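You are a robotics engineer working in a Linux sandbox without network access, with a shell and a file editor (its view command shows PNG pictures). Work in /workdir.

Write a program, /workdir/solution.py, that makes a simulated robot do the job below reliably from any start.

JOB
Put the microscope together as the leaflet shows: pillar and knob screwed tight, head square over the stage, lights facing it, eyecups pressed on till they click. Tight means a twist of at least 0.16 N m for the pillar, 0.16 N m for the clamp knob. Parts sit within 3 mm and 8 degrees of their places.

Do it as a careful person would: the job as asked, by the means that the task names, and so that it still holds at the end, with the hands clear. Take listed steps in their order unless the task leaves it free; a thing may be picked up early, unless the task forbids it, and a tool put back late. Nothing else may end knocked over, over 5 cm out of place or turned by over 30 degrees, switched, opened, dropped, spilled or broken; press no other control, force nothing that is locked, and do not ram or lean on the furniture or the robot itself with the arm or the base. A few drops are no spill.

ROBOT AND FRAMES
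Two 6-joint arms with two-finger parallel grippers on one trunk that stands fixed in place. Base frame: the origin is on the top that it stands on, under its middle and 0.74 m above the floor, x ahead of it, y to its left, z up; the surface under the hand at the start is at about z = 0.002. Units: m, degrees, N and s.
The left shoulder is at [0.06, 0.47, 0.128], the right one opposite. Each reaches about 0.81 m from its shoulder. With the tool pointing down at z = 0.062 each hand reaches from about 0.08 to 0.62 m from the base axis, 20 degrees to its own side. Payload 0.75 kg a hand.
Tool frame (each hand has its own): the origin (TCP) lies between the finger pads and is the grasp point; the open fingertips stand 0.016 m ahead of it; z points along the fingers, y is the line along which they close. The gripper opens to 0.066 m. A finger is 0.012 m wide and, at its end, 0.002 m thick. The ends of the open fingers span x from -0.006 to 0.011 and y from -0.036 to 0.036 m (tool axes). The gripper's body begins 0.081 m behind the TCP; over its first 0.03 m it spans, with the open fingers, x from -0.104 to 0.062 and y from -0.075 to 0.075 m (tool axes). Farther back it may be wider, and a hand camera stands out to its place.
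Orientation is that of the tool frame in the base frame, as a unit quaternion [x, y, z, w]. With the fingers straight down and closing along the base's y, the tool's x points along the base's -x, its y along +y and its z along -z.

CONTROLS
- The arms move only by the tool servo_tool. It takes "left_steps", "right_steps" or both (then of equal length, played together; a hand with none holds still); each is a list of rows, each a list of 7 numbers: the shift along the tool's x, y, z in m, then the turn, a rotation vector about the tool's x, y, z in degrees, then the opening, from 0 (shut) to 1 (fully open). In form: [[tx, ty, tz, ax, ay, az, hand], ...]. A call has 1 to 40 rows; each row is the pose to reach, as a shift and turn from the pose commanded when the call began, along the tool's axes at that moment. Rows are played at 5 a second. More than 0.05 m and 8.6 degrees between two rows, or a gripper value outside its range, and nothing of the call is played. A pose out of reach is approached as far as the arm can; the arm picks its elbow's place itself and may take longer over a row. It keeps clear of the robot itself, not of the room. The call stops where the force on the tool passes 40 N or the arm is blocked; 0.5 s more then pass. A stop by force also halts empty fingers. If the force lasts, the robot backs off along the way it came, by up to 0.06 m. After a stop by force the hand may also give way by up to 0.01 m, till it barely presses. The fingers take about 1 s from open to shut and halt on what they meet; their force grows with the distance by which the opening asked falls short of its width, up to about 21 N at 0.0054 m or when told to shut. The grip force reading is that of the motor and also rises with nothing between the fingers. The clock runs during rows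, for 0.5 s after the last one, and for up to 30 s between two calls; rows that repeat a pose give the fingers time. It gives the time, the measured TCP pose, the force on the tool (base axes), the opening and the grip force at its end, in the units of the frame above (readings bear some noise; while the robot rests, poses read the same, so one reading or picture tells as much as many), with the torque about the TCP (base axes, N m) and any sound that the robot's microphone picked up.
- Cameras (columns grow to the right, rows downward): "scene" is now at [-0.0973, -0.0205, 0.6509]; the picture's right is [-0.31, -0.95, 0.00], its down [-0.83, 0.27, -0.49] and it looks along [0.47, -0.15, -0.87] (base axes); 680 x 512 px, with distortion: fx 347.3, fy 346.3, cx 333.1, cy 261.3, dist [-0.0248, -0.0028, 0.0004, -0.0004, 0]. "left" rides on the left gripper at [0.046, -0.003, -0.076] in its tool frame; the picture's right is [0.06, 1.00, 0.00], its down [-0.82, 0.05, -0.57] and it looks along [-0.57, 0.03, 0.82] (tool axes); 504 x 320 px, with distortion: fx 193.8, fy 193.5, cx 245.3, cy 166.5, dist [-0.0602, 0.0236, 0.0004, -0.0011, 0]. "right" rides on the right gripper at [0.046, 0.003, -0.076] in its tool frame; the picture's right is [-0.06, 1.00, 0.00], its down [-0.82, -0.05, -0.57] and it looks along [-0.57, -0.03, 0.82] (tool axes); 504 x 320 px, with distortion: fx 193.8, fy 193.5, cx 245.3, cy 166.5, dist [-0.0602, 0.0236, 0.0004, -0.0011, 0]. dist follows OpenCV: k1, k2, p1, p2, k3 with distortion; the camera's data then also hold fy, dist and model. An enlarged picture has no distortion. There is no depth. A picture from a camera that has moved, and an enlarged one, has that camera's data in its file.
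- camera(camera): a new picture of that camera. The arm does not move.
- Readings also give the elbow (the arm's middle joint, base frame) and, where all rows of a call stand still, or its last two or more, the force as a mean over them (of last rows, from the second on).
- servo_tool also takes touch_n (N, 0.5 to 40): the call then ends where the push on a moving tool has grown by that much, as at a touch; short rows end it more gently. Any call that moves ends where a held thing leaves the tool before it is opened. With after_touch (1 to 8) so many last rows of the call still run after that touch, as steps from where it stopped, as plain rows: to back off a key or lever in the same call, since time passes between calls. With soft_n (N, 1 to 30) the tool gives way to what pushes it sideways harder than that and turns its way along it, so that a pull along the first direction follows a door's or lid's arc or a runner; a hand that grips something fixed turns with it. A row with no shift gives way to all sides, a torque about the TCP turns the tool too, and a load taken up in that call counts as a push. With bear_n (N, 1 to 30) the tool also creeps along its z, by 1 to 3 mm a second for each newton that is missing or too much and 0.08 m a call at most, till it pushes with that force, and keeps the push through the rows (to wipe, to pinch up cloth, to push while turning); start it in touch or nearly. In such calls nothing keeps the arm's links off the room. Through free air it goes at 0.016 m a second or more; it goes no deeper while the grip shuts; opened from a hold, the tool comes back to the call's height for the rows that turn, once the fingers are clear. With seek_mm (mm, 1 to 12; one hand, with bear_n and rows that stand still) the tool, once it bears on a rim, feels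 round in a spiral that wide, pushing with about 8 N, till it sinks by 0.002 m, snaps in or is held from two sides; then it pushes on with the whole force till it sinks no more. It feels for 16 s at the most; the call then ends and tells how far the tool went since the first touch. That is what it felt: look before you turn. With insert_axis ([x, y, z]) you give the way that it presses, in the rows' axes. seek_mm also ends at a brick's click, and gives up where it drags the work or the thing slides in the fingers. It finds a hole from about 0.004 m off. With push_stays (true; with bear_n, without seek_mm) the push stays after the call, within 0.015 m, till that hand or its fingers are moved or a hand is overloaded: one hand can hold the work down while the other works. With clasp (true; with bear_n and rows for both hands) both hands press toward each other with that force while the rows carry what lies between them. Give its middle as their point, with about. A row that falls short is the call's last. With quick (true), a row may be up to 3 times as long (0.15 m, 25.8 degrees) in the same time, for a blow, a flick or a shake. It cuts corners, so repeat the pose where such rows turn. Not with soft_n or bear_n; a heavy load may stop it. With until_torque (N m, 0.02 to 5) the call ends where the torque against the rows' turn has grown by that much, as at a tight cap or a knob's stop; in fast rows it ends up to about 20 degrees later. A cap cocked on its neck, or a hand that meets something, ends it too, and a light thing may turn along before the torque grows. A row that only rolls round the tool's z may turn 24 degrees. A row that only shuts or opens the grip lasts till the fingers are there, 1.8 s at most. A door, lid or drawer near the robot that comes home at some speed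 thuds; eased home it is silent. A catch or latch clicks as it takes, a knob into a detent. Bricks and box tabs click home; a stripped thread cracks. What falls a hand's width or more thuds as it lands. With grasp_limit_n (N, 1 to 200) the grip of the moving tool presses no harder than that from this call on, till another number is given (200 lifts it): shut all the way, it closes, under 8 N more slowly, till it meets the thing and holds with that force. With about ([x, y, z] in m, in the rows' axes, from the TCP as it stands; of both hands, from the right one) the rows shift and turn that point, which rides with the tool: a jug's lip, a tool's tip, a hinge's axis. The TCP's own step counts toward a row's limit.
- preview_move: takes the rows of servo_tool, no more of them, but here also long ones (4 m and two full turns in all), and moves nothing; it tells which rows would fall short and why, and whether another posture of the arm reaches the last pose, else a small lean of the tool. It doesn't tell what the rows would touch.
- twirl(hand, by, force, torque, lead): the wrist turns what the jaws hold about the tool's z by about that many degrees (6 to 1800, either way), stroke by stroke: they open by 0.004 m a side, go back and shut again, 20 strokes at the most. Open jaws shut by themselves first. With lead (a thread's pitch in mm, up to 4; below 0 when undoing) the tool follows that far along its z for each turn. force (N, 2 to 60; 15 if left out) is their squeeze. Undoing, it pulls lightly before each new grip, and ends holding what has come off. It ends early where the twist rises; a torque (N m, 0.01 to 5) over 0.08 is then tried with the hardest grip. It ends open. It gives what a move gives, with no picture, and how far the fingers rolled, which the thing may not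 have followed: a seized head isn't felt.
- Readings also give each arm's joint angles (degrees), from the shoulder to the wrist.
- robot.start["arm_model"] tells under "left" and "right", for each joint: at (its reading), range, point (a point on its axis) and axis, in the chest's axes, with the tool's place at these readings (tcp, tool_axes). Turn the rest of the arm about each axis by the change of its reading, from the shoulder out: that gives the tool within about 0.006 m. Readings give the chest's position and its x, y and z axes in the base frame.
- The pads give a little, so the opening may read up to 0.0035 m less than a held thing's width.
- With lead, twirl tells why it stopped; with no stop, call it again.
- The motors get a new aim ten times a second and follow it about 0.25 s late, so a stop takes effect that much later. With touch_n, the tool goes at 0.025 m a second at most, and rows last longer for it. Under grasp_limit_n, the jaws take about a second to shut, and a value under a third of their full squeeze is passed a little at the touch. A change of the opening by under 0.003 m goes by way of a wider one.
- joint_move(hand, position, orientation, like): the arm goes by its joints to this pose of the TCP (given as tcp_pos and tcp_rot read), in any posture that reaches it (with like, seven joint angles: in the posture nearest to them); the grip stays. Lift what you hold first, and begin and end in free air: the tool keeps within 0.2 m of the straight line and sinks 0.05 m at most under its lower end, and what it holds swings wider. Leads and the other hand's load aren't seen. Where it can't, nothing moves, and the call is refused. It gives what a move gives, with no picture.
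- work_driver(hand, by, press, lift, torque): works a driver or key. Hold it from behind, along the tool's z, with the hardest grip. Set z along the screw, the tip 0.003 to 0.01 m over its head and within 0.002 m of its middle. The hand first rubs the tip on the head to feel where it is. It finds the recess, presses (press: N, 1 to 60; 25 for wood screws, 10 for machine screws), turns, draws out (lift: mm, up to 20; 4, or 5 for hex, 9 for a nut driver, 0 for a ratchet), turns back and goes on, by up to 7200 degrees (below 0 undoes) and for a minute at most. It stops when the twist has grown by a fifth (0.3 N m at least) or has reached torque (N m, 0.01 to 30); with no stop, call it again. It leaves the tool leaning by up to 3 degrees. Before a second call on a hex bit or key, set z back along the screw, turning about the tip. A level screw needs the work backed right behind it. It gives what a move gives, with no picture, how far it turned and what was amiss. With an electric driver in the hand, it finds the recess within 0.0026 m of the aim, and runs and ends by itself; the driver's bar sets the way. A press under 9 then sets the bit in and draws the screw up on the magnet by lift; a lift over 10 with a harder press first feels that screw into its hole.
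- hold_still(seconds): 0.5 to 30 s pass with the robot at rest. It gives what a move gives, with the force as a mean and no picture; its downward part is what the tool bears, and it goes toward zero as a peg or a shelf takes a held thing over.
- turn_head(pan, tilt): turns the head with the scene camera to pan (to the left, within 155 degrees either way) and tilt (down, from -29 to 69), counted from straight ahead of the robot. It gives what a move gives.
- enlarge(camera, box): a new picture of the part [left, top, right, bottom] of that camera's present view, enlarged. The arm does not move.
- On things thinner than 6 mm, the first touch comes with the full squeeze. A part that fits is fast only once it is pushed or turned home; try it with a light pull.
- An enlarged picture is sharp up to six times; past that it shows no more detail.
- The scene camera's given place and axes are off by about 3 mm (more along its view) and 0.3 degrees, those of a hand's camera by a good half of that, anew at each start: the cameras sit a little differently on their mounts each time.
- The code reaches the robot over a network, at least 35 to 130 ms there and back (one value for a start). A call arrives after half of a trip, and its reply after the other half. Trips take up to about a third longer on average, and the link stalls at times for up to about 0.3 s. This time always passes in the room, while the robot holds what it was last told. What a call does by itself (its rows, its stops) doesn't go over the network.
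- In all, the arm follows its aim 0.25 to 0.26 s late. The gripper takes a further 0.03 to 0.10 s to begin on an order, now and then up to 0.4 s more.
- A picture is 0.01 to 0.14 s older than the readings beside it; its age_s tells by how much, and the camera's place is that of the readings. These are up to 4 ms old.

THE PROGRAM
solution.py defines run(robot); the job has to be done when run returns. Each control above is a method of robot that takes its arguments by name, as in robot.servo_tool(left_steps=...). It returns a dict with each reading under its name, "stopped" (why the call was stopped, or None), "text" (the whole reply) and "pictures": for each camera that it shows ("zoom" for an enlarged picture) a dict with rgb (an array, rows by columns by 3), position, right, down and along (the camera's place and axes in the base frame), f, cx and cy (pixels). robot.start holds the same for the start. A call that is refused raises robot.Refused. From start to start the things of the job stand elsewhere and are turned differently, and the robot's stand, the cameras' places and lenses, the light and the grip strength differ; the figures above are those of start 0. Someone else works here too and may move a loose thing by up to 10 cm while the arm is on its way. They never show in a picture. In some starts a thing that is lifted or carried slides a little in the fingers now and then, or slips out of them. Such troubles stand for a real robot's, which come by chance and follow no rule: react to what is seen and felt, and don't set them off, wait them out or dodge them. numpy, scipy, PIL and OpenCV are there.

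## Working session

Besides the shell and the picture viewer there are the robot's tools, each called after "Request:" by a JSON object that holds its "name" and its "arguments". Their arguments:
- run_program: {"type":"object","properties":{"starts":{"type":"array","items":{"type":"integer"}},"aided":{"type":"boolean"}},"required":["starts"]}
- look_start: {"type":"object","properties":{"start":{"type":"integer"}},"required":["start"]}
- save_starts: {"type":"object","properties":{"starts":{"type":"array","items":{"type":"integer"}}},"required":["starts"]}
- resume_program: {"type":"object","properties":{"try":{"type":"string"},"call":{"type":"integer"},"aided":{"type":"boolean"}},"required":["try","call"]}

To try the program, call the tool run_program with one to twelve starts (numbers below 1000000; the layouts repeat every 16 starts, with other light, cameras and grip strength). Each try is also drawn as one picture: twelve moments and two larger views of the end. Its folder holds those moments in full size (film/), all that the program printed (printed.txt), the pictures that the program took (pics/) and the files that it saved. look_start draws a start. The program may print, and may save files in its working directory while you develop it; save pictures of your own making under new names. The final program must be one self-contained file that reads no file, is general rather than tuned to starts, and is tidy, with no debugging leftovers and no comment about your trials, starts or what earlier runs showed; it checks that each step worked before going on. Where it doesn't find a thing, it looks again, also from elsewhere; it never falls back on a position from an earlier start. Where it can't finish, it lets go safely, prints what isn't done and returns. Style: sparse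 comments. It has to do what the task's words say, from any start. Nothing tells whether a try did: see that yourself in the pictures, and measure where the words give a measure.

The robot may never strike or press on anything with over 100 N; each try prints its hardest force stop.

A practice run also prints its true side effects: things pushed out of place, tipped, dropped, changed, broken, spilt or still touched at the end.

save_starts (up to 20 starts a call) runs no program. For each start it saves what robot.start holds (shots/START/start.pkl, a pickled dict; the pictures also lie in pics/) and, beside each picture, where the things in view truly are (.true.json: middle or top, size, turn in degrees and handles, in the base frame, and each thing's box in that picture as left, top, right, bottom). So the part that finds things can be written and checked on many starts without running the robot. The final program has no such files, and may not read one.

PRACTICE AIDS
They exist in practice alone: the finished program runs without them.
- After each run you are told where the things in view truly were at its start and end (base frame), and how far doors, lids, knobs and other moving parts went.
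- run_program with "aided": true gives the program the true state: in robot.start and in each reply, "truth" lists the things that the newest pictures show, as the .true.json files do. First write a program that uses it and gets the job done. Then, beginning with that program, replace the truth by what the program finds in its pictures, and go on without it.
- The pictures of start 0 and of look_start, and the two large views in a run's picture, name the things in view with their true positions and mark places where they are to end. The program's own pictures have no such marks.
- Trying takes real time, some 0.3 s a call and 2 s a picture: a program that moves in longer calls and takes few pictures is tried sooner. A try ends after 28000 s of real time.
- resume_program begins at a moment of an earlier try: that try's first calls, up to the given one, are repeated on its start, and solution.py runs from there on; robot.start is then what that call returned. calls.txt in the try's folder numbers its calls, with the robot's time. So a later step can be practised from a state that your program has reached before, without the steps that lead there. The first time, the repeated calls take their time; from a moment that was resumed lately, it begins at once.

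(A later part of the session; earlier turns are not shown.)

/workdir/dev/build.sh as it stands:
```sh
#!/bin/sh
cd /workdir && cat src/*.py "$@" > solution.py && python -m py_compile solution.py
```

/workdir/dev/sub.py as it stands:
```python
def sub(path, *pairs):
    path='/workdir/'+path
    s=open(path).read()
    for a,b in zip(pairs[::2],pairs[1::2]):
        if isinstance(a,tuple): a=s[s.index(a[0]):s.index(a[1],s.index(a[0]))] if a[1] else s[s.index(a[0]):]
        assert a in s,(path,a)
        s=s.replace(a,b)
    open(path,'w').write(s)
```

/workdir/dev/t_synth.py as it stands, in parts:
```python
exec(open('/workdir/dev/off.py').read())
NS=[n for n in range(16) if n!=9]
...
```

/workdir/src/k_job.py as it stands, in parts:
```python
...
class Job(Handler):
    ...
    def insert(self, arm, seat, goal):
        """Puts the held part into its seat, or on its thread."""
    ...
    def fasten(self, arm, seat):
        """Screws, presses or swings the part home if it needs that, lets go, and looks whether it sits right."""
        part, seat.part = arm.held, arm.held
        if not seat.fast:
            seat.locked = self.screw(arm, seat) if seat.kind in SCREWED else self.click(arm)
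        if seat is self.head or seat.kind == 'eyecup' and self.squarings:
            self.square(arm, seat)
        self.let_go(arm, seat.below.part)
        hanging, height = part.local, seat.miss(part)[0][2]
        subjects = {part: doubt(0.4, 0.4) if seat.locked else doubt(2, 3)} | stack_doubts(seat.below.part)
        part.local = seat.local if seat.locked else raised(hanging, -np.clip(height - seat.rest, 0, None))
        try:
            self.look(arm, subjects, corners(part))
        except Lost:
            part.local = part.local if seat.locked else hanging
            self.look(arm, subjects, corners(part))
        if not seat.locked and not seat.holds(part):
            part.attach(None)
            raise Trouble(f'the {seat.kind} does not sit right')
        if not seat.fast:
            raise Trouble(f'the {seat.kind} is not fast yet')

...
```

```bash
cd /workdir && n=$(grep -n RECOVER runs/038_start157/log.txt | head -1 | cut -d: -f1); tail -n +$n runs/038_start157/log.txt | head -4 | cut -c1-200; grep -h " pick " runs/03[68]_*/log.txt | awk '{k=$4" "$8; if(!(k in lo)||$6<lo[k])lo[k]=$6; if($6>hi[k])hi[k]=$6; n[k]++} END{for(k in n) print k, n[k], lo[k], hi[k]}'; grep -h "pick light" runs/03[68]_*/log.txt | awk '{print $6}' | sort -n | tr '\n' ' '; cat dev/drops.py
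```

```text
[144 175s] RECOVER Lost('the light was missed') pick:1820 < fill:2237 < assemble:2293
[145 177s]     > hold_still {'seconds': 0.5} F [-0.76, -0.07, 1.61] Tq [0.05, -0.03, 0.04] w 0.0195 | 
[148 181s]       glide [ 9.2  0.1 63.7] [0. 0. 0.] -> [-1.2  0.6  1.4] [ 0.3 -0.5 -0.2] F [-0.7  0.3 -2.9]
[149 182s]     > hold_still {'seconds': 0.5} F [-0.19, -0.11, -2.79] Tq [0.07, -0.04, 0.01] w 0.0314 | 
pillar 30.0 44 27.8 29.5
plate 59.6 25 57.7 58.9
bracket 31.6 21 31.2 31.8
light 5.6 1 4.7 4.7
eyecup 34.0 1 34.7 34.7
head 55.0 26 54.4 55.2
light 9.5 1 8.6 8.6
eyepiece 29.4 45 28.2 28.8
knob 33.2 32 30.4 32.7
eyecup 38.0 69 31.8 36.3
light 15.6 85 13.8 14.8
head 29.8 1 29.9 29.9
4.7 8.6 13.8 14.1 14.1 14.1 14.2 14.2 14.2 14.2 14.2 14.2 14.3 14.3 14.3 14.3 14.3 14.3 14.3 14.3 14.4 14.4 14.4 14.4 14.4 14.4 14.4 14.4 14.4 14.4 14.4 14.4 14.4 14.5 14.5 14.5 14.5 14.5 14.5 14.5 14.5 14.5 14.5 14.5 14.5 14.5 14.5 14.5 14.5 14.5 14.5 14.5 14.5 14.5 14.5 14.5 14.6 14.6 14.6 14.6 14.6 14.6 14.6 14.6 14.6 14.6 14.6 14.6 14.6 14.6 14.6 14.6 14.6 14.7 14.7 14.7 14.7 14.7 14.7 14.7 14.7 14.7 14.7 14.8 14.8 14.8 14.8 
# ---- drop tests without assembly, development only
KINDS = ['head', 'knob', 'eyecup', 'bracket', 'eyepiece', 'pillar', 'light']
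class Ready(Exception): pass
_choose = Job.choose
def choose(self, seats):
    part, move, direct = _choose(self, seats)
    if direct: raise Ready(part, move)
    return part, move, direct
Job.choose = choose
def run(robot):
    robot = Spy(robot); chance = np.random.default_rng(int(robot.start['pictures']['scene']['rgb'].sum()))
    job = Job(robot); job.survey(); results = []
    for kind in KINDS:
        seats = [s for s in job.seats if s.kind == kind]; dropped = False; trouble = None; setbacks = 0; job.shuffles = 0; verdict = 'FAILED'; t0 = Spy.t
        Spy.base = Spy.n
        for _ in range(12):
            try:
                if trouble: job.recover(trouble)
                trouble = None
                held = [a for a in job.arms.values() if a.held]
                if held: job.put_aside(held[0]); continue
                if dropped and any(p.kind == kind for p in job.missing): job.search(kind); continue
                if dropped:
                    job.latest = target
                job.fill(seats)
            except Ready as r:
                part, move = r.args
                if dropped and part is not target: verdict = 'OTHER'; break
                try:
                    if dropped:
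                        job.approach(part, move); job.back_off(move.arm); verdict = 'ready'; log('READY', kind); break
                    job.pick(part, move); arm = move.arm; job.lift(arm, 0.03)
                    seat = min(seats, key=lambda s: norm(s.T[:3, 3] - move.end[:3, 3]))
                    path = arm.paced(route(job.room(part), arm, raised(move.end, seat.entry + 0.02) @ inv(part.local)), 0.03)
                    arm.follow(path[:max(1, int(len(path) * chance.uniform(0.0, 0.55)))])
                    log('INJECT drop', kind, part.middle * 1000, 'lowest', round(lowest(part) * 1000))
                    arm.servo([[0] * 6 + [1]] * 2); arm.grip(0); dropped, target = True, part; job.intent = None
                    trouble = Trouble('injected drop'); t0 = Spy.t
                except Misjudged: job.intent = None
                except (Trouble, robot.Refused) as e: trouble = e; setbacks += 1
            except Misjudged: job.intent = None
            except (Trouble, robot.Refused) as e:
                trouble = e; setbacks += 1
            except Exception:
                log(traceback.format_exc()); trouble = Trouble('crash'); setbacks += 1
            if setbacks > 2: break
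        if trouble:
            try: job.recover(trouble)
            except Exception: log('recover failed', traceback.format_exc())
        results.append(f'{kind}:{verdict}{"" if dropped else "(undropped)"}/{setbacks}/{Spy.t - t0:.0f}s'); log('VERDICT', results[-1])
    job.leave(); print(' '.join(results)); log('END')
```

```bash
cd /workdir && cat > /tmp/e3.py <<'EOF'
import sys; sys.path.insert(0,'/workdir/dev')
from sub import sub
sub('src/k_job.py',
"""        part = arm.held
        seat = next((s for s in self.seats if part""",
"""        part, arm.aim = arm.held, np.clip(arm.aim, arm.q - 4, arm.q + 4)
        seat = next((s for s in self.seats if part""")
sub('dev/drops.py', "KINDS = ['head', 'knob', 'eyecup', 'bracket', 'eyepiece', 'pillar', 'light']", "KINDS = ['plate', 'light', 'pillar', 'bracket', 'knob', 'head', 'eyepiece', 'eyecup']",
"chance.uniform(0.0, 0.55)", "chance.uniform(0.1, 1.0 if kind in ('plate', 'light', 'pillar') else 0.8)",
"if setbacks > 2: break", "if setbacks > 2 or 'nowhere' in str(trouble) or 'no place' in str(trouble): break")
EOF
python /tmp/e3.py && dev/build.sh dev/hook.py dev/drops.py
```

```text
(no output)
```

Request:
{"name": "run_program", "arguments": {"starts": [128,130,131,132,133,135,136,137,139,143], "aided": true}}

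```text
start 128: the program ran to its end; ended at 1028 s after 970 calls; force stops 2, the hardest at 46 N; side effects: none; picture: runs/042_start128/film.png
truly, at the start (base frame, m): microscope base middle [0.345, -0.195, 0.019], turned -90.0 degrees; gooseneck light middle [0.256, -0.064, 0.011], turned 39.0 degrees; gooseneck light middle [0.307, -0.017, 0.015], turned 171.0 degrees; stage plate middle [0.093, -0.092, 0.004], turned 170.0 degrees; focus bracket middle [0.333, -0.456, 0.025], turned 123.0 degrees; microscope head middle [0.15, -0.322, 0.052], turned 162.0 degrees; eyepiece middle [0.456, -0.302, 0.022], turned 15.0 degrees; eyepiece middle [0.56, -0.412, 0.022], turned 26.0 degrees; pillar middle [0.299, -0.092, 0.076], turned -88.0 degrees; clamp knob middle [0.371, 0.036, 0.014], turned -83.0 degrees; eyecup middle [0.447, 0.041, 0.012], turned -33.0 degrees; eyecup middle [0.238, 0.095, 0.012], turned -125.0 degrees; peg rack middle [0.339, -0.04, 0.013], turned -93.0 degrees; earphone jack middle [0.308, 0.175, 0.016], turned -90.0 degrees; phone camera middle [0.354, 0.175, 0.016], turned -90.0 degrees; sim card middle [0.26, 0.187, 0.013], turned -90.0 degrees
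truly, at the end (base frame, m): microscope base middle [0.345, -0.195, 0.019], turned -90.0 degrees; gooseneck light middle [0.101, -0.157, 0.008], turned 63.0 degrees; gooseneck light middle [0.307, -0.017, 0.015], turned 171.0 degrees; stage plate middle [0.187, -0.04, 0.005], turned 172.0 degrees; focus bracket middle [0.344, -0.304, 0.034], turned 37.0 degrees; microscope head middle [0.305, -0.443, 0.054], turned 43.0 degrees; eyepiece middle [0.467, -0.307, 0.022], turned 18.0 degrees; eyepiece middle [0.554, -0.373, 0.017], turned 44.0 degrees; pillar middle [0.085, 0.11, 0.015], turned -119.0 degrees; clamp knob middle [0.471, -0.353, 0.014], turned -170.0 degrees; eyecup middle [0.447, 0.041, 0.012], turned -33.0 degrees; eyecup middle [0.304, -0.037, 0.036], turned -155.0 degrees; keypad middle [0.308, 0.54, 0.015], turned -87.0 degrees; torch module middle [0.26, 0.313, 0.016], turned -90.0 degrees; black patch lead middle [0.336, -0.635, 0.003]; microphone middle [0.308, 0.315, 0.014], turned -90.0 degrees
plate:ready/2/76s light:FAILED/3/91s pillar:FAILED/3/73s bracket:ready/2/64s knob:ready/1/53s head:FAILED/3/188s eyepiece:OTHER/1/36s eyecup:FAILED/3/66s

start 130: the program ran to its end; ended at 637 s after 568 calls; force stops 0; side effects: none; picture: runs/042_start130/film.png
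truly, at the start (base frame, m): microscope base middle [0.252, -0.19, 0.019], turned -88.0 degrees; gooseneck light middle [0.39, 0.076, 0.009], turned 50.0 degrees; gooseneck light middle [0.49, 0.093, 0.009], turned -2.0 degrees; stage plate middle [0.253, 0.077, 0.006], turned -7.0 degrees; focus bracket middle [0.297, -0.471, 0.025], turned 73.0 degrees; microscope head middle [0.33, -0.36, 0.054], turned 20.0 degrees; eyepiece middle [0.415, -0.03, 0.022], turned 61.0 degrees; eyepiece middle [0.226, -0.362, 0.022], turned 126.0 degrees; pillar middle [0.347, 0.141, 0.076], turned 72.0 degrees; clamp knob middle [0.079, -0.234, 0.012], turned 140.0 degrees; eyecup middle [0.357, -0.075, 0.012], turned -84.0 degrees; eyecup middle [0.078, -0.164, 0.01], turned 20.0 degrees; leaflet middle [0.531, 0.42, 0.135], turned -90.0 degrees; back cover middle [0.352, 0.34, 0.008], turned -2.0 degrees; leaflet middle [0.518, -0.287, 0.135], turned -89.0 degrees; keypad middle [0.208, 0.54, 0.015], turned -87.0 degrees
truly, at the end (base frame, m): microscope base middle [0.252, -0.19, 0.019], turned -88.0 degrees; gooseneck light middle [0.21, -0.155, 0.059], turned -85.0 degrees; gooseneck light middle [0.49, 0.093, 0.009], turned -2.0 degrees; stage plate middle [0.256, 0.066, 0.006], turned -4.0 degrees; focus bracket middle [0.288, -0.279, 0.028], turned 162.0 degrees; microscope head middle [0.33, -0.36, 0.054], turned 24.0 degrees; eyepiece middle [0.415, -0.03, 0.022], turned 61.0 degrees; eyepiece middle [0.226, -0.362, 0.022], turned 126.0 degrees; pillar middle [0.361, -0.08, 0.076], turned 179.0 degrees; clamp knob middle [0.079, -0.234, 0.012], turned 140.0 degrees; eyecup middle [0.143, 0.061, 0.012], turned -88.0 degrees; eyecup middle [0.078, -0.164, 0.01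], turned 20.0 degrees; black patch lead middle [0.236, -0.635, 0.003]; black banana plug middle [0.359, -0.613, 0.005], turned -90.0 degrees; keypad middle [0.208, 0.54, 0.015], turned -87.0 degrees; black banana plug middle [0.359, -0.657, 0.005], turned -90.0 degrees
While leaving: there is no place for the bracket.
plate:ready/1/73s light:FAILED/3/101s pillar:ready/1/153s bracket:FAILED/1/25s knob:FAILED(undropped)/1/13s head:FAILED(undropped)/1/13s eyepiece:FAILED(undropped)/1/12s eyecup:FAILED(undropped)/1/13s

start 131: the program ran to its end; ended at 1716 s after 1438 calls; force stops 0; side effects: none; picture: runs/042_start131/film.png
truly, at the start (base frame, m): microscope base middle [0.345, -0.174, 0.019], turned -92.0 degrees; gooseneck light middle [0.219, -0.364, 0.008], turned 165.0 degrees; gooseneck light middle [0.429, -0.028, 0.009], turned 99.0 degrees; stage plate middle [0.181, 0.063, 0.005], turned -176.0 degrees; focus bracket middle [0.429, -0.438, 0.025], turned -22.0 degrees; microscope head middle [0.314, -0.31, 0.054], turned -1.0 degrees; eyepiece middle [0.469, -0.317, 0.022], turned 40.0 degrees; eyepiece middle [0.404, -0.308, 0.022], turned -171.0 degrees; pillar middle [0.191, -0.194, 0.074], turned 172.0 degrees; clamp knob middle [0.501, -0.057, 0.014], turned 179.0 degrees; eyecup middle [0.491, -0.199, 0.012], turned -54.0 degrees; eyecup middle [0.433, 0.04, 0.012], turned 5.0 degrees; peg rack middle [0.335, -0.045, 0.013], turned -90.0 degrees; earphone jack middle [0.308, 0.175, 0.016], turned -90.0 degrees; phone camera middle [0.354, 0.175, 0.016], turned -90.0 degrees; sim card middle [0.26, 0.187, 0.013], turned -90.0 degrees
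truly, at the end (base frame, m): microscope base middle [0.345, -0.174, 0.019], turned -92.0 degrees; gooseneck light middle [0.277, -0.443, 0.01], turned 32.0 degrees; gooseneck light middle [0.429, -0.028, 0.009], turned 99.0 degrees; stage plate middle [0.184, 0.053, 0.005], turned -170.0 degrees; focus bracket middle [0.167, -0.12, 0.033], turned 179.0 degrees; microscope head middle [0.456, -0.244, 0.044], turned 56.0 degrees; eyepiece middle [0.179, -0.303, 0.02], turned 41.0 degrees; eyepiece middle [0.297, -0.266, 0.017], turned -129.0 degrees; pillar middle [0.121, -0.246, 0.074], turned 156.0 degrees; clamp knob middle [0.475, -0.21, 0.014], turned 131.0 degrees; eyecup middle [0.364, -0.193, 0.031], turned 13.0 degrees; eyecup middle [0.433, 0.04, 0.012], turned 5.0 degrees; keypad middle [0.308, 0.54, 0.015], turned -87.0 degrees; torch module middle [0.26, 0.313, 0.016], turned -90.0 degrees; black patch lead middle [0.336, -0.635, 0.003]; microphone middle [0.308, 0.315, 0.014], turned -90.0 degrees
plate:ready/1/70s light:ready/1/128s pillar:ready/0/43s bracket:FAILED/2/455s knob:FAILED/2/433s head:FAILED/3/124s eyepiece:ready/1/108s eyecup:ready/1/51s

start 132: the program ran to its end; ended at 1149 s after 912 calls; force stops 0; side effects: none; picture: runs/042_start132/film.png
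truly, at the start (base frame, m): microscope base middle [0.216, -0.178, 0.018], turned -100.0 degrees; gooseneck light middle [0.415, -0.124, 0.01], turned -17.0 degrees; gooseneck light middle [0.198, -0.039, 0.008], turned -135.0 degrees; stage plate middle [0.378, -0.188, 0.006], turned 159.0 degrees; focus bracket middle [0.256, -0.45, 0.025], turned 131.0 degrees; microscope head middle [0.462, -0.332, 0.054], turned -131.0 degrees; eyepiece middle [0.183, -0.298, 0.02], turned 175.0 degrees; eyepiece middle [0.487, -0.458, 0.022], turned 96.0 degrees; pillar middle [0.493, -0.139, 0.076], turned -168.0 degrees; clamp knob middle [0.327, 0.038, 0.014], turned -30.0 degrees; eyecup middle [0.432, 0.112, 0.012], turned -119.0 degrees; eyecup middle [0.374, -0.11, 0.012], turned 0.0 degrees; keypad middle [0.308, 0.54, 0.015], turned -87.0 degrees; back cover middle [0.452, 0.34, 0.008], turned -2.0 degrees; earpiece middle [0.354, 0.311, 0.015], turned -90.0 degrees; leaflet middle [0.631, 0.42, 0.135], turned -90.0 degrees
truly, at the end (base frame, m): microscope base middle [0.216, -0.178, 0.018], turned -100.0 degrees; gooseneck light middle [0.415, -0.124, 0.01], turned -17.0 degrees; gooseneck light middle [0.208, -0.11, 0.025], turned -120.0 degrees; stage plate middle [0.182, -0.173, 0.024], turned -106.0 degrees; focus bracket middle [0.264, -0.437, 0.025], turned 140.0 degrees; microscope head middle [0.424, -0.319, 0.054], turned 107.0 degrees; eyepiece middle [0.367, -0.122, 0.022], turned -28.0 degrees; eyepiece middle [0.487, -0.458, 0.022], turned 96.0 degrees; pillar middle [0.157, 0.021, 0.074], turned -11.0 degrees; clamp knob middle [0.348, 0.063, 0.014], turned 147.0 degrees; eyecup middle [0.375, -0.373, 0.012], turned 164.0 degrees; eyecup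 middle [0.38, -0.259, 0.012], turned -21.0 degrees; keypad middle [0.308, 0.54, 0.015], turned -87.0 degrees; black patch lead middle [0.336, -0.635, 0.003]; torch module middle [0.26, 0.313, 0.016], turned -90.0 degrees; earpiece middle [0.354, 0.311, 0.015], turned -90.0 degrees
plate:FAILED/1/51s light:ready/1/108s pillar:ready/1/97s bracket:ready/1/66s knob:FAILED/3/319s head:ready/1/137s eyepiece:OTHER/1/61s eyecup:ready/1/54s

start 133: the program ran to its end; ended at 982 s after 862 calls; force stops 0; side effects: ms pillar on the floor; picture: runs/042_start133/film.png
truly, at the start (base frame, m): microscope base middle [0.176, -0.2, 0.018], turned 79.0 degrees; gooseneck light middle [0.329, -0.092, 0.014], turned 122.0 degrees; gooseneck light middle [0.232, -0.07, 0.02], turned 76.0 degrees; stage plate middle [0.395, 0.047, 0.006], turned 66.0 degrees; focus bracket middle [0.397, -0.434, 0.025], turned 91.0 degrees; microscope head middle [0.37, -0.55, 0.052], turned -1.0 degrees; eyepiece middle [0.253, -0.34, 0.022], turned -149.0 degrees; eyepiece middle [0.352, -0.207, 0.022], turned -37.0 degrees; pillar middle [0.307, -0.365, 0.076], turned -13.0 degrees; clamp knob middle [0.298, 0.1, 0.014], turned 68.0 degrees; eyecup middle [0.216, 0.095, 0.011], turned -43.0 degrees; eyecup middle [0.461, -0.338, 0.012], turned -107.0 degrees; peg rack middle [0.284, -0.055, 0.013], turned -88.0 degrees; earphone jack middle [0.308, 0.175, 0.016], turned -90.0 degrees; phone camera middle [0.354, 0.175, 0.016], turned -90.0 degrees; sim card middle [0.26, 0.187, 0.013], turned -90.0 degrees
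truly, at the end (base frame, m): microscope base middle [0.176, -0.2, 0.018], turned 79.0 degrees; gooseneck light middle [0.439, -0.181, 0.01], turned -178.0 degrees; gooseneck light middle [0.232, -0.07, 0.02], turned 76.0 degrees; stage plate middle [0.35, -0.007, 0.012], turned 99.0 degrees; focus bracket middle [0.252, -0.221, 0.047], turned 81.0 degrees; microscope head middle [0.345, -0.368, 0.054], turned -103.0 degrees; eyepiece middle [0.26, -0.373, 0.022], turned 140.0 degrees; eyepiece middle [0.352, -0.207, 0.022], turned -37.0 degrees; pillar middle [0.045, -0.581, -0.725], turned -177.0 degrees; clamp knob middle [0.227, -0.486, 0.014], turned 55.0 degrees; eyecup middle [0.227, 0.003, 0.012], turned -78.0 degrees; eyecup middle [0.461, -0.338, 0.012], turned -107.0 degrees; torch module middle [0.26, 0.313, 0.016], turned -90.0 degrees; black patch lead middle [0.336, -0.635, 0.003]; earpiece middle [0.354, 0.311, 0.015], turned -90.0 degrees; round loudspeaker middle [0.308, 0.269, 0.016], turned -90.0 degrees
plate:ready/2/64s light:ready/1/125s pillar:FAILED/3/66s bracket:ready/1/74s knob:ready/1/93s head:ready/2/138s eyepiece:OTHER/1/47s eyecup:ready/1/78s

start 135: the program ran to its end; ended at 1432 s after 1316 calls; force stops 0; side effects: none; picture: runs/042_start135/film.png
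truly, at the start (base frame, m): microscope base middle [0.345, -0.195, 0.019], turned -90.0 degrees; gooseneck light middle [0.311, 0.098, 0.013], turned 177.0 degrees; gooseneck light middle [0.245, 0.191, 0.01], turned 38.0 degrees; stage plate middle [0.281, 0.099, 0.006], turned -105.0 degrees; focus bracket middle [0.385, -0.46, 0.025], turned 96.0 degrees; microscope head middle [0.301, -0.35, 0.054], turned -141.0 degrees; eyepiece middle [0.405, 0.034, 0.022], turned 10.0 degrees; eyepiece middle [0.491, -0.231, 0.022], turned -103.0 degrees; pillar middle [0.428, -0.085, 0.076], turned -117.0 degrees; clamp knob middle [0.135, 0.075, 0.012], turned 171.0 degrees; eyecup middle [0.466, -0.002, 0.012], turned -15.0 degrees; eyecup middle [0.395, 0.109, 0.011], turned 41.0 degrees; earphone jack middle [0.315, 0.206, 0.016], turned -93.0 degrees; phone camera middle [0.361, 0.204, 0.016], turned -93.0 degrees; peg rack middle [0.335, -0.045, 0.013], turned -90.0 degrees; sim card middle [0.268, 0.221, 0.013], turned -93.0 degrees
truly, at the end (base frame, m): microscope base middle [0.345, -0.195, 0.019], turned -90.0 degrees; gooseneck light middle [0.311, 0.099, 0.009], turned 174.0 degrees; gooseneck light middle [0.219, -0.315, 0.009], turned -126.0 degrees; stage plate middle [0.31, -0.195, 0.025], turned 57.0 degrees; focus bracket middle [0.442, -0.399, 0.032], turned -81.0 degrees; microscope head middle [0.122, 0.102, 0.052], turned 150.0 degrees; eyepiece middle [0.244, 0.06, 0.022], turned 140.0 degrees; eyepiece middle [0.491, -0.231, 0.022], turned -103.0 degrees; pillar middle [0.122, -0.181, 0.074], turned 119.0 degrees; clamp knob middle [0.361, -0.106, 0.014], turned -161.0 degrees; eyecup middle [0.163, -0.059, 0.01], turned -154.0 degrees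; eyecup middle [0.395, 0.109, 0.011], turned 41.0 degrees; keypad middle [0.308, 0.54, 0.015], turned -87.0 degrees; torch module middle [0.275, 0.346, 0.016], turned -93.0 degrees; black patch lead middle [0.336, -0.635, 0.003]; round loudspeaker middle [0.32, 0.3, 0.016], turned -93.0 degrees
plate:FAILED/1/56s light:ready/1/80s pillar:ready/2/194s bracket:FAILED/1/391s knob:ready/1/68s head:ready/1/103s eyepiece:ready/2/136s eyecup:ready/1/110s

start 136: the program ran to its end; ended at 1368 s after 1182 calls; force stops 0; side effects: none; picture: runs/042_start136/film.png
truly, at the start (base frame, m): microscope base middle [0.295, -0.168, 0.019], turned 91.0 degrees; gooseneck light middle [0.483, -0.142, 0.009], turned -88.0 degrees; gooseneck light middle [0.169, 0.108, 0.007], turned 165.0 degrees; stage plate middle [0.322, 0.062, 0.006], turned -180.0 degrees; focus bracket middle [0.24, -0.337, 0.025], turned -79.0 degrees; microscope head middle [0.433, -0.312, 0.054], turned -5.0 degrees; eyepiece middle [0.424, -0.382, 0.022], turned 112.0 degrees; eyepiece middle [0.396, -0.479, 0.022], turned 2.0 degrees; pillar middle [0.235, 0.123, 0.017], turned -31.0 degrees; clamp knob middle [0.446, 0.014, 0.014], turned 63.0 degrees; eyecup middle [0.443, 0.123, 0.012], turned 8.0 degrees; eyecup middle [0.438, -0.194, 0.012], turned -143.0 degrees; peg rack middle [0.251, -0.039, 0.013], turned -97.0 degrees; phone camera middle [0.354, 0.176, 0.016], turned -90.0 degrees; small shield can middle [0.354, 0.218, 0.012], turned -90.0 degrees; earphone jack middle [0.307, 0.209, 0.009], turned -48.0 degrees
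truly, at the end (base frame, m): microscope base middle [0.295, -0.168, 0.019], turned 91.0 degrees; gooseneck light middle [0.483, -0.142, 0.009], turned -88.0 degrees; gooseneck light middle [0.176, 0.034, 0.007], turned -159.0 degrees; stage plate middle [0.354, 0.056, 0.006], turned -163.0 degrees; focus bracket middle [0.255, -0.325, 0.025], turned -59.0 degrees; microscope head middle [0.423, -0.338, 0.03], turned 176.0 degrees; eyepiece middle [0.439, -0.453, 0.017], turned -56.0 degrees; eyepiece middle [0.337, -0.481, 0.022], turned -15.0 degrees; pillar middle [0.096, -0.243, 0.074], turned -40.0 degrees; clamp knob middle [0.284, -0.123, 0.033], turned 107.0 degrees; eyecup middle [0.443, 0.123, 0.012], turned 8.0 degrees; eyecup middle [0.433, -0.191, 0.012], turned -145.0 degrees; torch module middle [0.26, 0.314, 0.016], turned -90.0 degrees; black patch lead middle [0.336, -0.635, 0.003]; earpiece middle [0.354, 0.312, 0.015], turned -90.0 degrees; round loudspeaker middle [0.308, 0.27, 0.016], turned -90.0 degrees
plate:ready/2/100s light:ready/1/99s pillar:FAILED/3/273s bracket:ready/1/92s knob:ready/2/103s head:FAILED/3/210s eyepiece:ready/1/107s eyecup:ready/1/71s

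start 137: the program ran to its end; ended at 1148 s after 1049 calls; force stops 0; side effects: none; picture: runs/042_start137/film.png
truly, at the start (base frame, m): microscope base middle [0.31, -0.181, 0.019], turned -100.0 degrees; gooseneck light middle [0.216, 0.007, 0.009], turned -58.0 degrees; gooseneck light middle [0.5, -0.018, 0.01], turned -14.0 degrees; stage plate middle [0.131, 0.005, 0.004], turned -110.0 degrees; focus bracket middle [0.381, -0.435, 0.025], turned 75.0 degrees; microscope head middle [0.172, -0.342, 0.052], turned -20.0 degrees; eyepiece middle [0.22, -0.431, 0.022], turned -146.0 degrees; eyepiece middle [0.275, -0.34, 0.022], turned 31.0 degrees; pillar middle [0.458, 0.046, 0.076], turned 157.0 degrees; clamp knob middle [0.339, 0.044, 0.014], turned 161.0 degrees; eyecup middle [0.337, -0.307, 0.012], turned -101.0 degrees; eyecup middle [0.476, -0.304, 0.012], turned -156.0 degrees; keypad middle [0.308, 0.54, 0.015], turned -87.0 degrees; back cover middle [0.452, 0.34, 0.008], turned -2.0 degrees; leaflet middle [0.631, 0.42, 0.135], turned -90.0 degrees; earpiece middle [0.354, 0.311, 0.015], turned -90.0 degrees
truly, at the end (base frame, m): microscope base middle [0.31, -0.181, 0.019], turned -100.0 degrees; gooseneck light middle [0.329, -0.076, 0.014], turned 86.0 degrees; gooseneck light middle [0.442, -0.033, 0.01], turned -14.0 degrees; stage plate middle [0.275, -0.174, 0.025], turned -114.0 degrees; focus bracket middle [0.399, -0.296, 0.027], turned 164.0 degrees; microscope head middle [0.137, -0.136, 0.028], turned -45.0 degrees; eyepiece middle [0.351, -0.431, 0.022], turned -111.0 degrees; eyepiece middle [0.275, -0.34, 0.022], turned 31.0 degrees; pillar middle [0.035, 0.007, 0.015], turned 150.0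 degrees; clamp knob middle [0.343, -0.485, 0.019], turned 90.0 degrees; eyecup middle [0.334, -0.305, 0.012], turned -101.0 degrees; eyecup middle [0.413, -0.26, 0.022], turned 42.0 degrees; black patch lead middle [0.336, -0.635, 0.003]; keypad middle [0.308, 0.54, 0.015], turned -87.0 degrees; torch module middle [0.26, 0.313, 0.016], turned -90.0 degrees; earpiece middle [0.354, 0.311, 0.015], turned -90.0 degrees
plate:FAILED/1/54s light:ready/2/94s pillar:FAILED/3/110s bracket:ready/1/97s knob:ready/1/141s head:FAILED/3/198s eyepiece:ready/1/61s eyecup:FAILED/3/93s

start 139: the program ran to its end; ended at 1209 s after 958 calls; force stops 0; side effects: none; picture: runs/042_start139/film.png
truly, at the start (base frame, m): microscope base middle [0.35, -0.192, 0.019], turned -91.0 degrees; gooseneck light middle [0.465, 0.11, 0.009], turned 117.0 degrees; gooseneck light middle [0.159, 0.021, 0.008], turned 113.0 degrees; stage plate middle [0.14, 0.045, 0.004], turned -26.0 degrees; focus bracket middle [0.339, -0.513, 0.025], turned -160.0 degrees; microscope head middle [0.199, -0.35, 0.053], turned 164.0 degrees; eyepiece middle [0.491, -0.13, 0.022], turned 118.0 degrees; eyepiece middle [0.292, -0.324, 0.022], turned -132.0 degrees; pillar middle [0.28, 0.06, 0.076], turned -161.0 degrees; clamp knob middle [0.349, 0.044, 0.014], turned -135.0 degrees; eyecup middle [0.365, -0.331, 0.012], turned 27.0 degrees; eyecup middle [0.475, -0.026, 0.012], turned 84.0 degrees; phone camera middle [0.354, 0.175, 0.016], turned -90.0 degrees; earphone jack middle [0.308, 0.175, 0.016], turned -90.0 degrees; sim card middle [0.26, 0.187, 0.013], turned -90.0 degrees; small shield can middle [0.354, 0.217, 0.012], turned -90.0 degrees
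truly, at the end (base frame, m): microscope base middle [0.35, -0.192, 0.019], turned -91.0 degrees; gooseneck light middle [0.465, 0.11, 0.009], turned 117.0 degrees; gooseneck light middle [0.436, -0.419, 0.01], turned 177.0 degrees; stage plate middle [0.211, -0.01, 0.006], turned -17.0 degrees; focus bracket middle [0.168, -0.251, 0.03], turned 4.0 degrees; microscope head middle [0.216, -0.439, 0.03], turned -157.0 degrees; eyepiece middle [0.491, -0.13, 0.022], turned 118.0 degrees; eyepiece middle [0.337, -0.357, 0.022], turned -175.0 degrees; pillar middle [0.277, -0.505, 0.076], turned 143.0 degrees; clamp knob middle [0.429, -0.031, 0.019], turned -56.0 degrees; eyecup middle [0.365, -0.331, 0.012], turned 27.0 degrees; eyecup middle [0.397, -0.138, 0.031], turned 102.0 degrees; torch module middle [0.26, 0.313, 0.016], turned -90.0 degrees; black patch lead middle [0.336, -0.635, 0.003]; earpiece middle [0.354, 0.311, 0.015], turned -90.0 degrees; round loudspeaker middle [0.308, 0.269, 0.016], turned -90.0 degrees
plate:ready/1/71s light:ready/1/119s pillar:ready/1/40s bracket:FAILED/3/129s knob:ready/1/85s head:FAILED/3/92s eyepiece:OTHER/1/70s eyecup:ready/1/71s

start 143: the program ran to its end; ended at 1063 s after 905 calls; force stops 3, the hardest at 52 N; side effects: none; picture: runs/042_start143/film.png
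truly, at the start (base frame, m): microscope base middle [0.264, -0.188, 0.019], turned -177.0 degrees; gooseneck light middle [0.366, -0.325, 0.009], turned 22.0 degrees; gooseneck light middle [0.103, -0.055, 0.008], turned -125.0 degrees; stage plate middle [0.091, -0.081, 0.004], turned 65.0 degrees; focus bracket middle [0.317, -0.489, 0.025], turned -85.0 degrees; microscope head middle [0.214, -0.36, 0.054], turned -10.0 degrees; eyepiece middle [0.374, -0.216, 0.022], turned 171.0 degrees; eyepiece middle [0.464, -0.434, 0.022], turned -126.0 degrees; pillar middle [0.252, 0.102, 0.076], turned 94.0 degrees; clamp knob middle [0.288, 0.038, 0.014], turned -126.0 degrees; eyecup middle [0.404, -0.36, 0.012], turned -132.0 degrees; eyecup middle [0.394, -0.154, 0.012], turned -5.0 degrees; keypad middle [0.308, 0.54, 0.015], turned -87.0 degrees; back cover middle [0.452, 0.34, 0.008], turned -2.0 degrees; earpiece middle [0.354, 0.311, 0.015], turned -90.0 degrees; display middle [0.308, 0.62, 0.015], turned -94.0 degrees
truly, at the end (base frame, m): microscope base middle [0.264, -0.188, 0.019], turned -177.0 degrees; gooseneck light middle [0.366, -0.325, 0.009], turned 22.0 degrees; gooseneck light middle [0.462, -0.261, 0.01], turned 32.0 degrees; stage plate middle [0.136, -0.097, 0.004], turned 71.0 degrees; focus bracket middle [0.257, -0.513, 0.025], turned -97.0 degrees; microscope head middle [0.153, -0.247, 0.052], turned -61.0 degrees; eyepiece middle [0.374, -0.216, 0.022], turned 171.0 degrees; eyepiece middle [0.475, -0.458, 0.022], turned 149.0 degrees; pillar middle [0.428, -0.146, 0.076], turned 153.0 degrees; clamp knob middle [0.299, 0.009, 0.014], turned -122.0 degrees; eyecup middle [0.404, -0.36, 0.012], turned -132.0 degrees; eyecup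 middle [0.171, 0.009, 0.01], turned 92.0 degrees; keypad middle [0.308, 0.54, 0.015], turned -87.0 degrees; torch module middle [0.26, 0.313, 0.016], turned -90.0 degrees; black patch lead middle [0.336, -0.635, 0.003]; display middle [0.308, 0.62, 0.015], turned -94.0 degrees
plate:ready/1/70s light:ready/1/156s pillar:FAILED/3/102s bracket:ready/2/89s knob:ready/1/62s head:ready/2/104s eyepiece:OTHER/1/42s eyecup:OTHER/1/59s
```

```bash
cd /workdir; ls; ls runs | tail -15; cat dev/build.sh; diff -r src /tmp/src_037; wc -l src/*.py
```

```text
__pycache__
dev
pics
runs
shots
solution.py
src
start0
040_start131
040_start132
040_start133
040_start138
041_start132
042_start128
042_start130
042_start131
042_start132
042_start133
042_start135
042_start136
042_start137
042_start139
042_start143
#!/bin/sh
cd /workdir && cat src/*.py "$@" > solution.py && python -m py_compile solution.py
diff -r src/k_job.py /tmp/src_037/k_job.py
320c320
<         part, arm.aim = arm.held, np.clip(arm.aim, arm.q - 4, arm.q + 4)
---
>         part = arm.held
    98 src/a_geom.py
    40 src/b_kin.py
   162 src/c_mesh.py
    77 src/d_parts.py
   224 src/e_view.py
   200 src/f_scan.py
   242 src/g_arm.py
   307 src/h_plan.py
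   356 src/i_bench.py
   226 src/j_hands.py
   395 src/k_job.py
  2327 total
```

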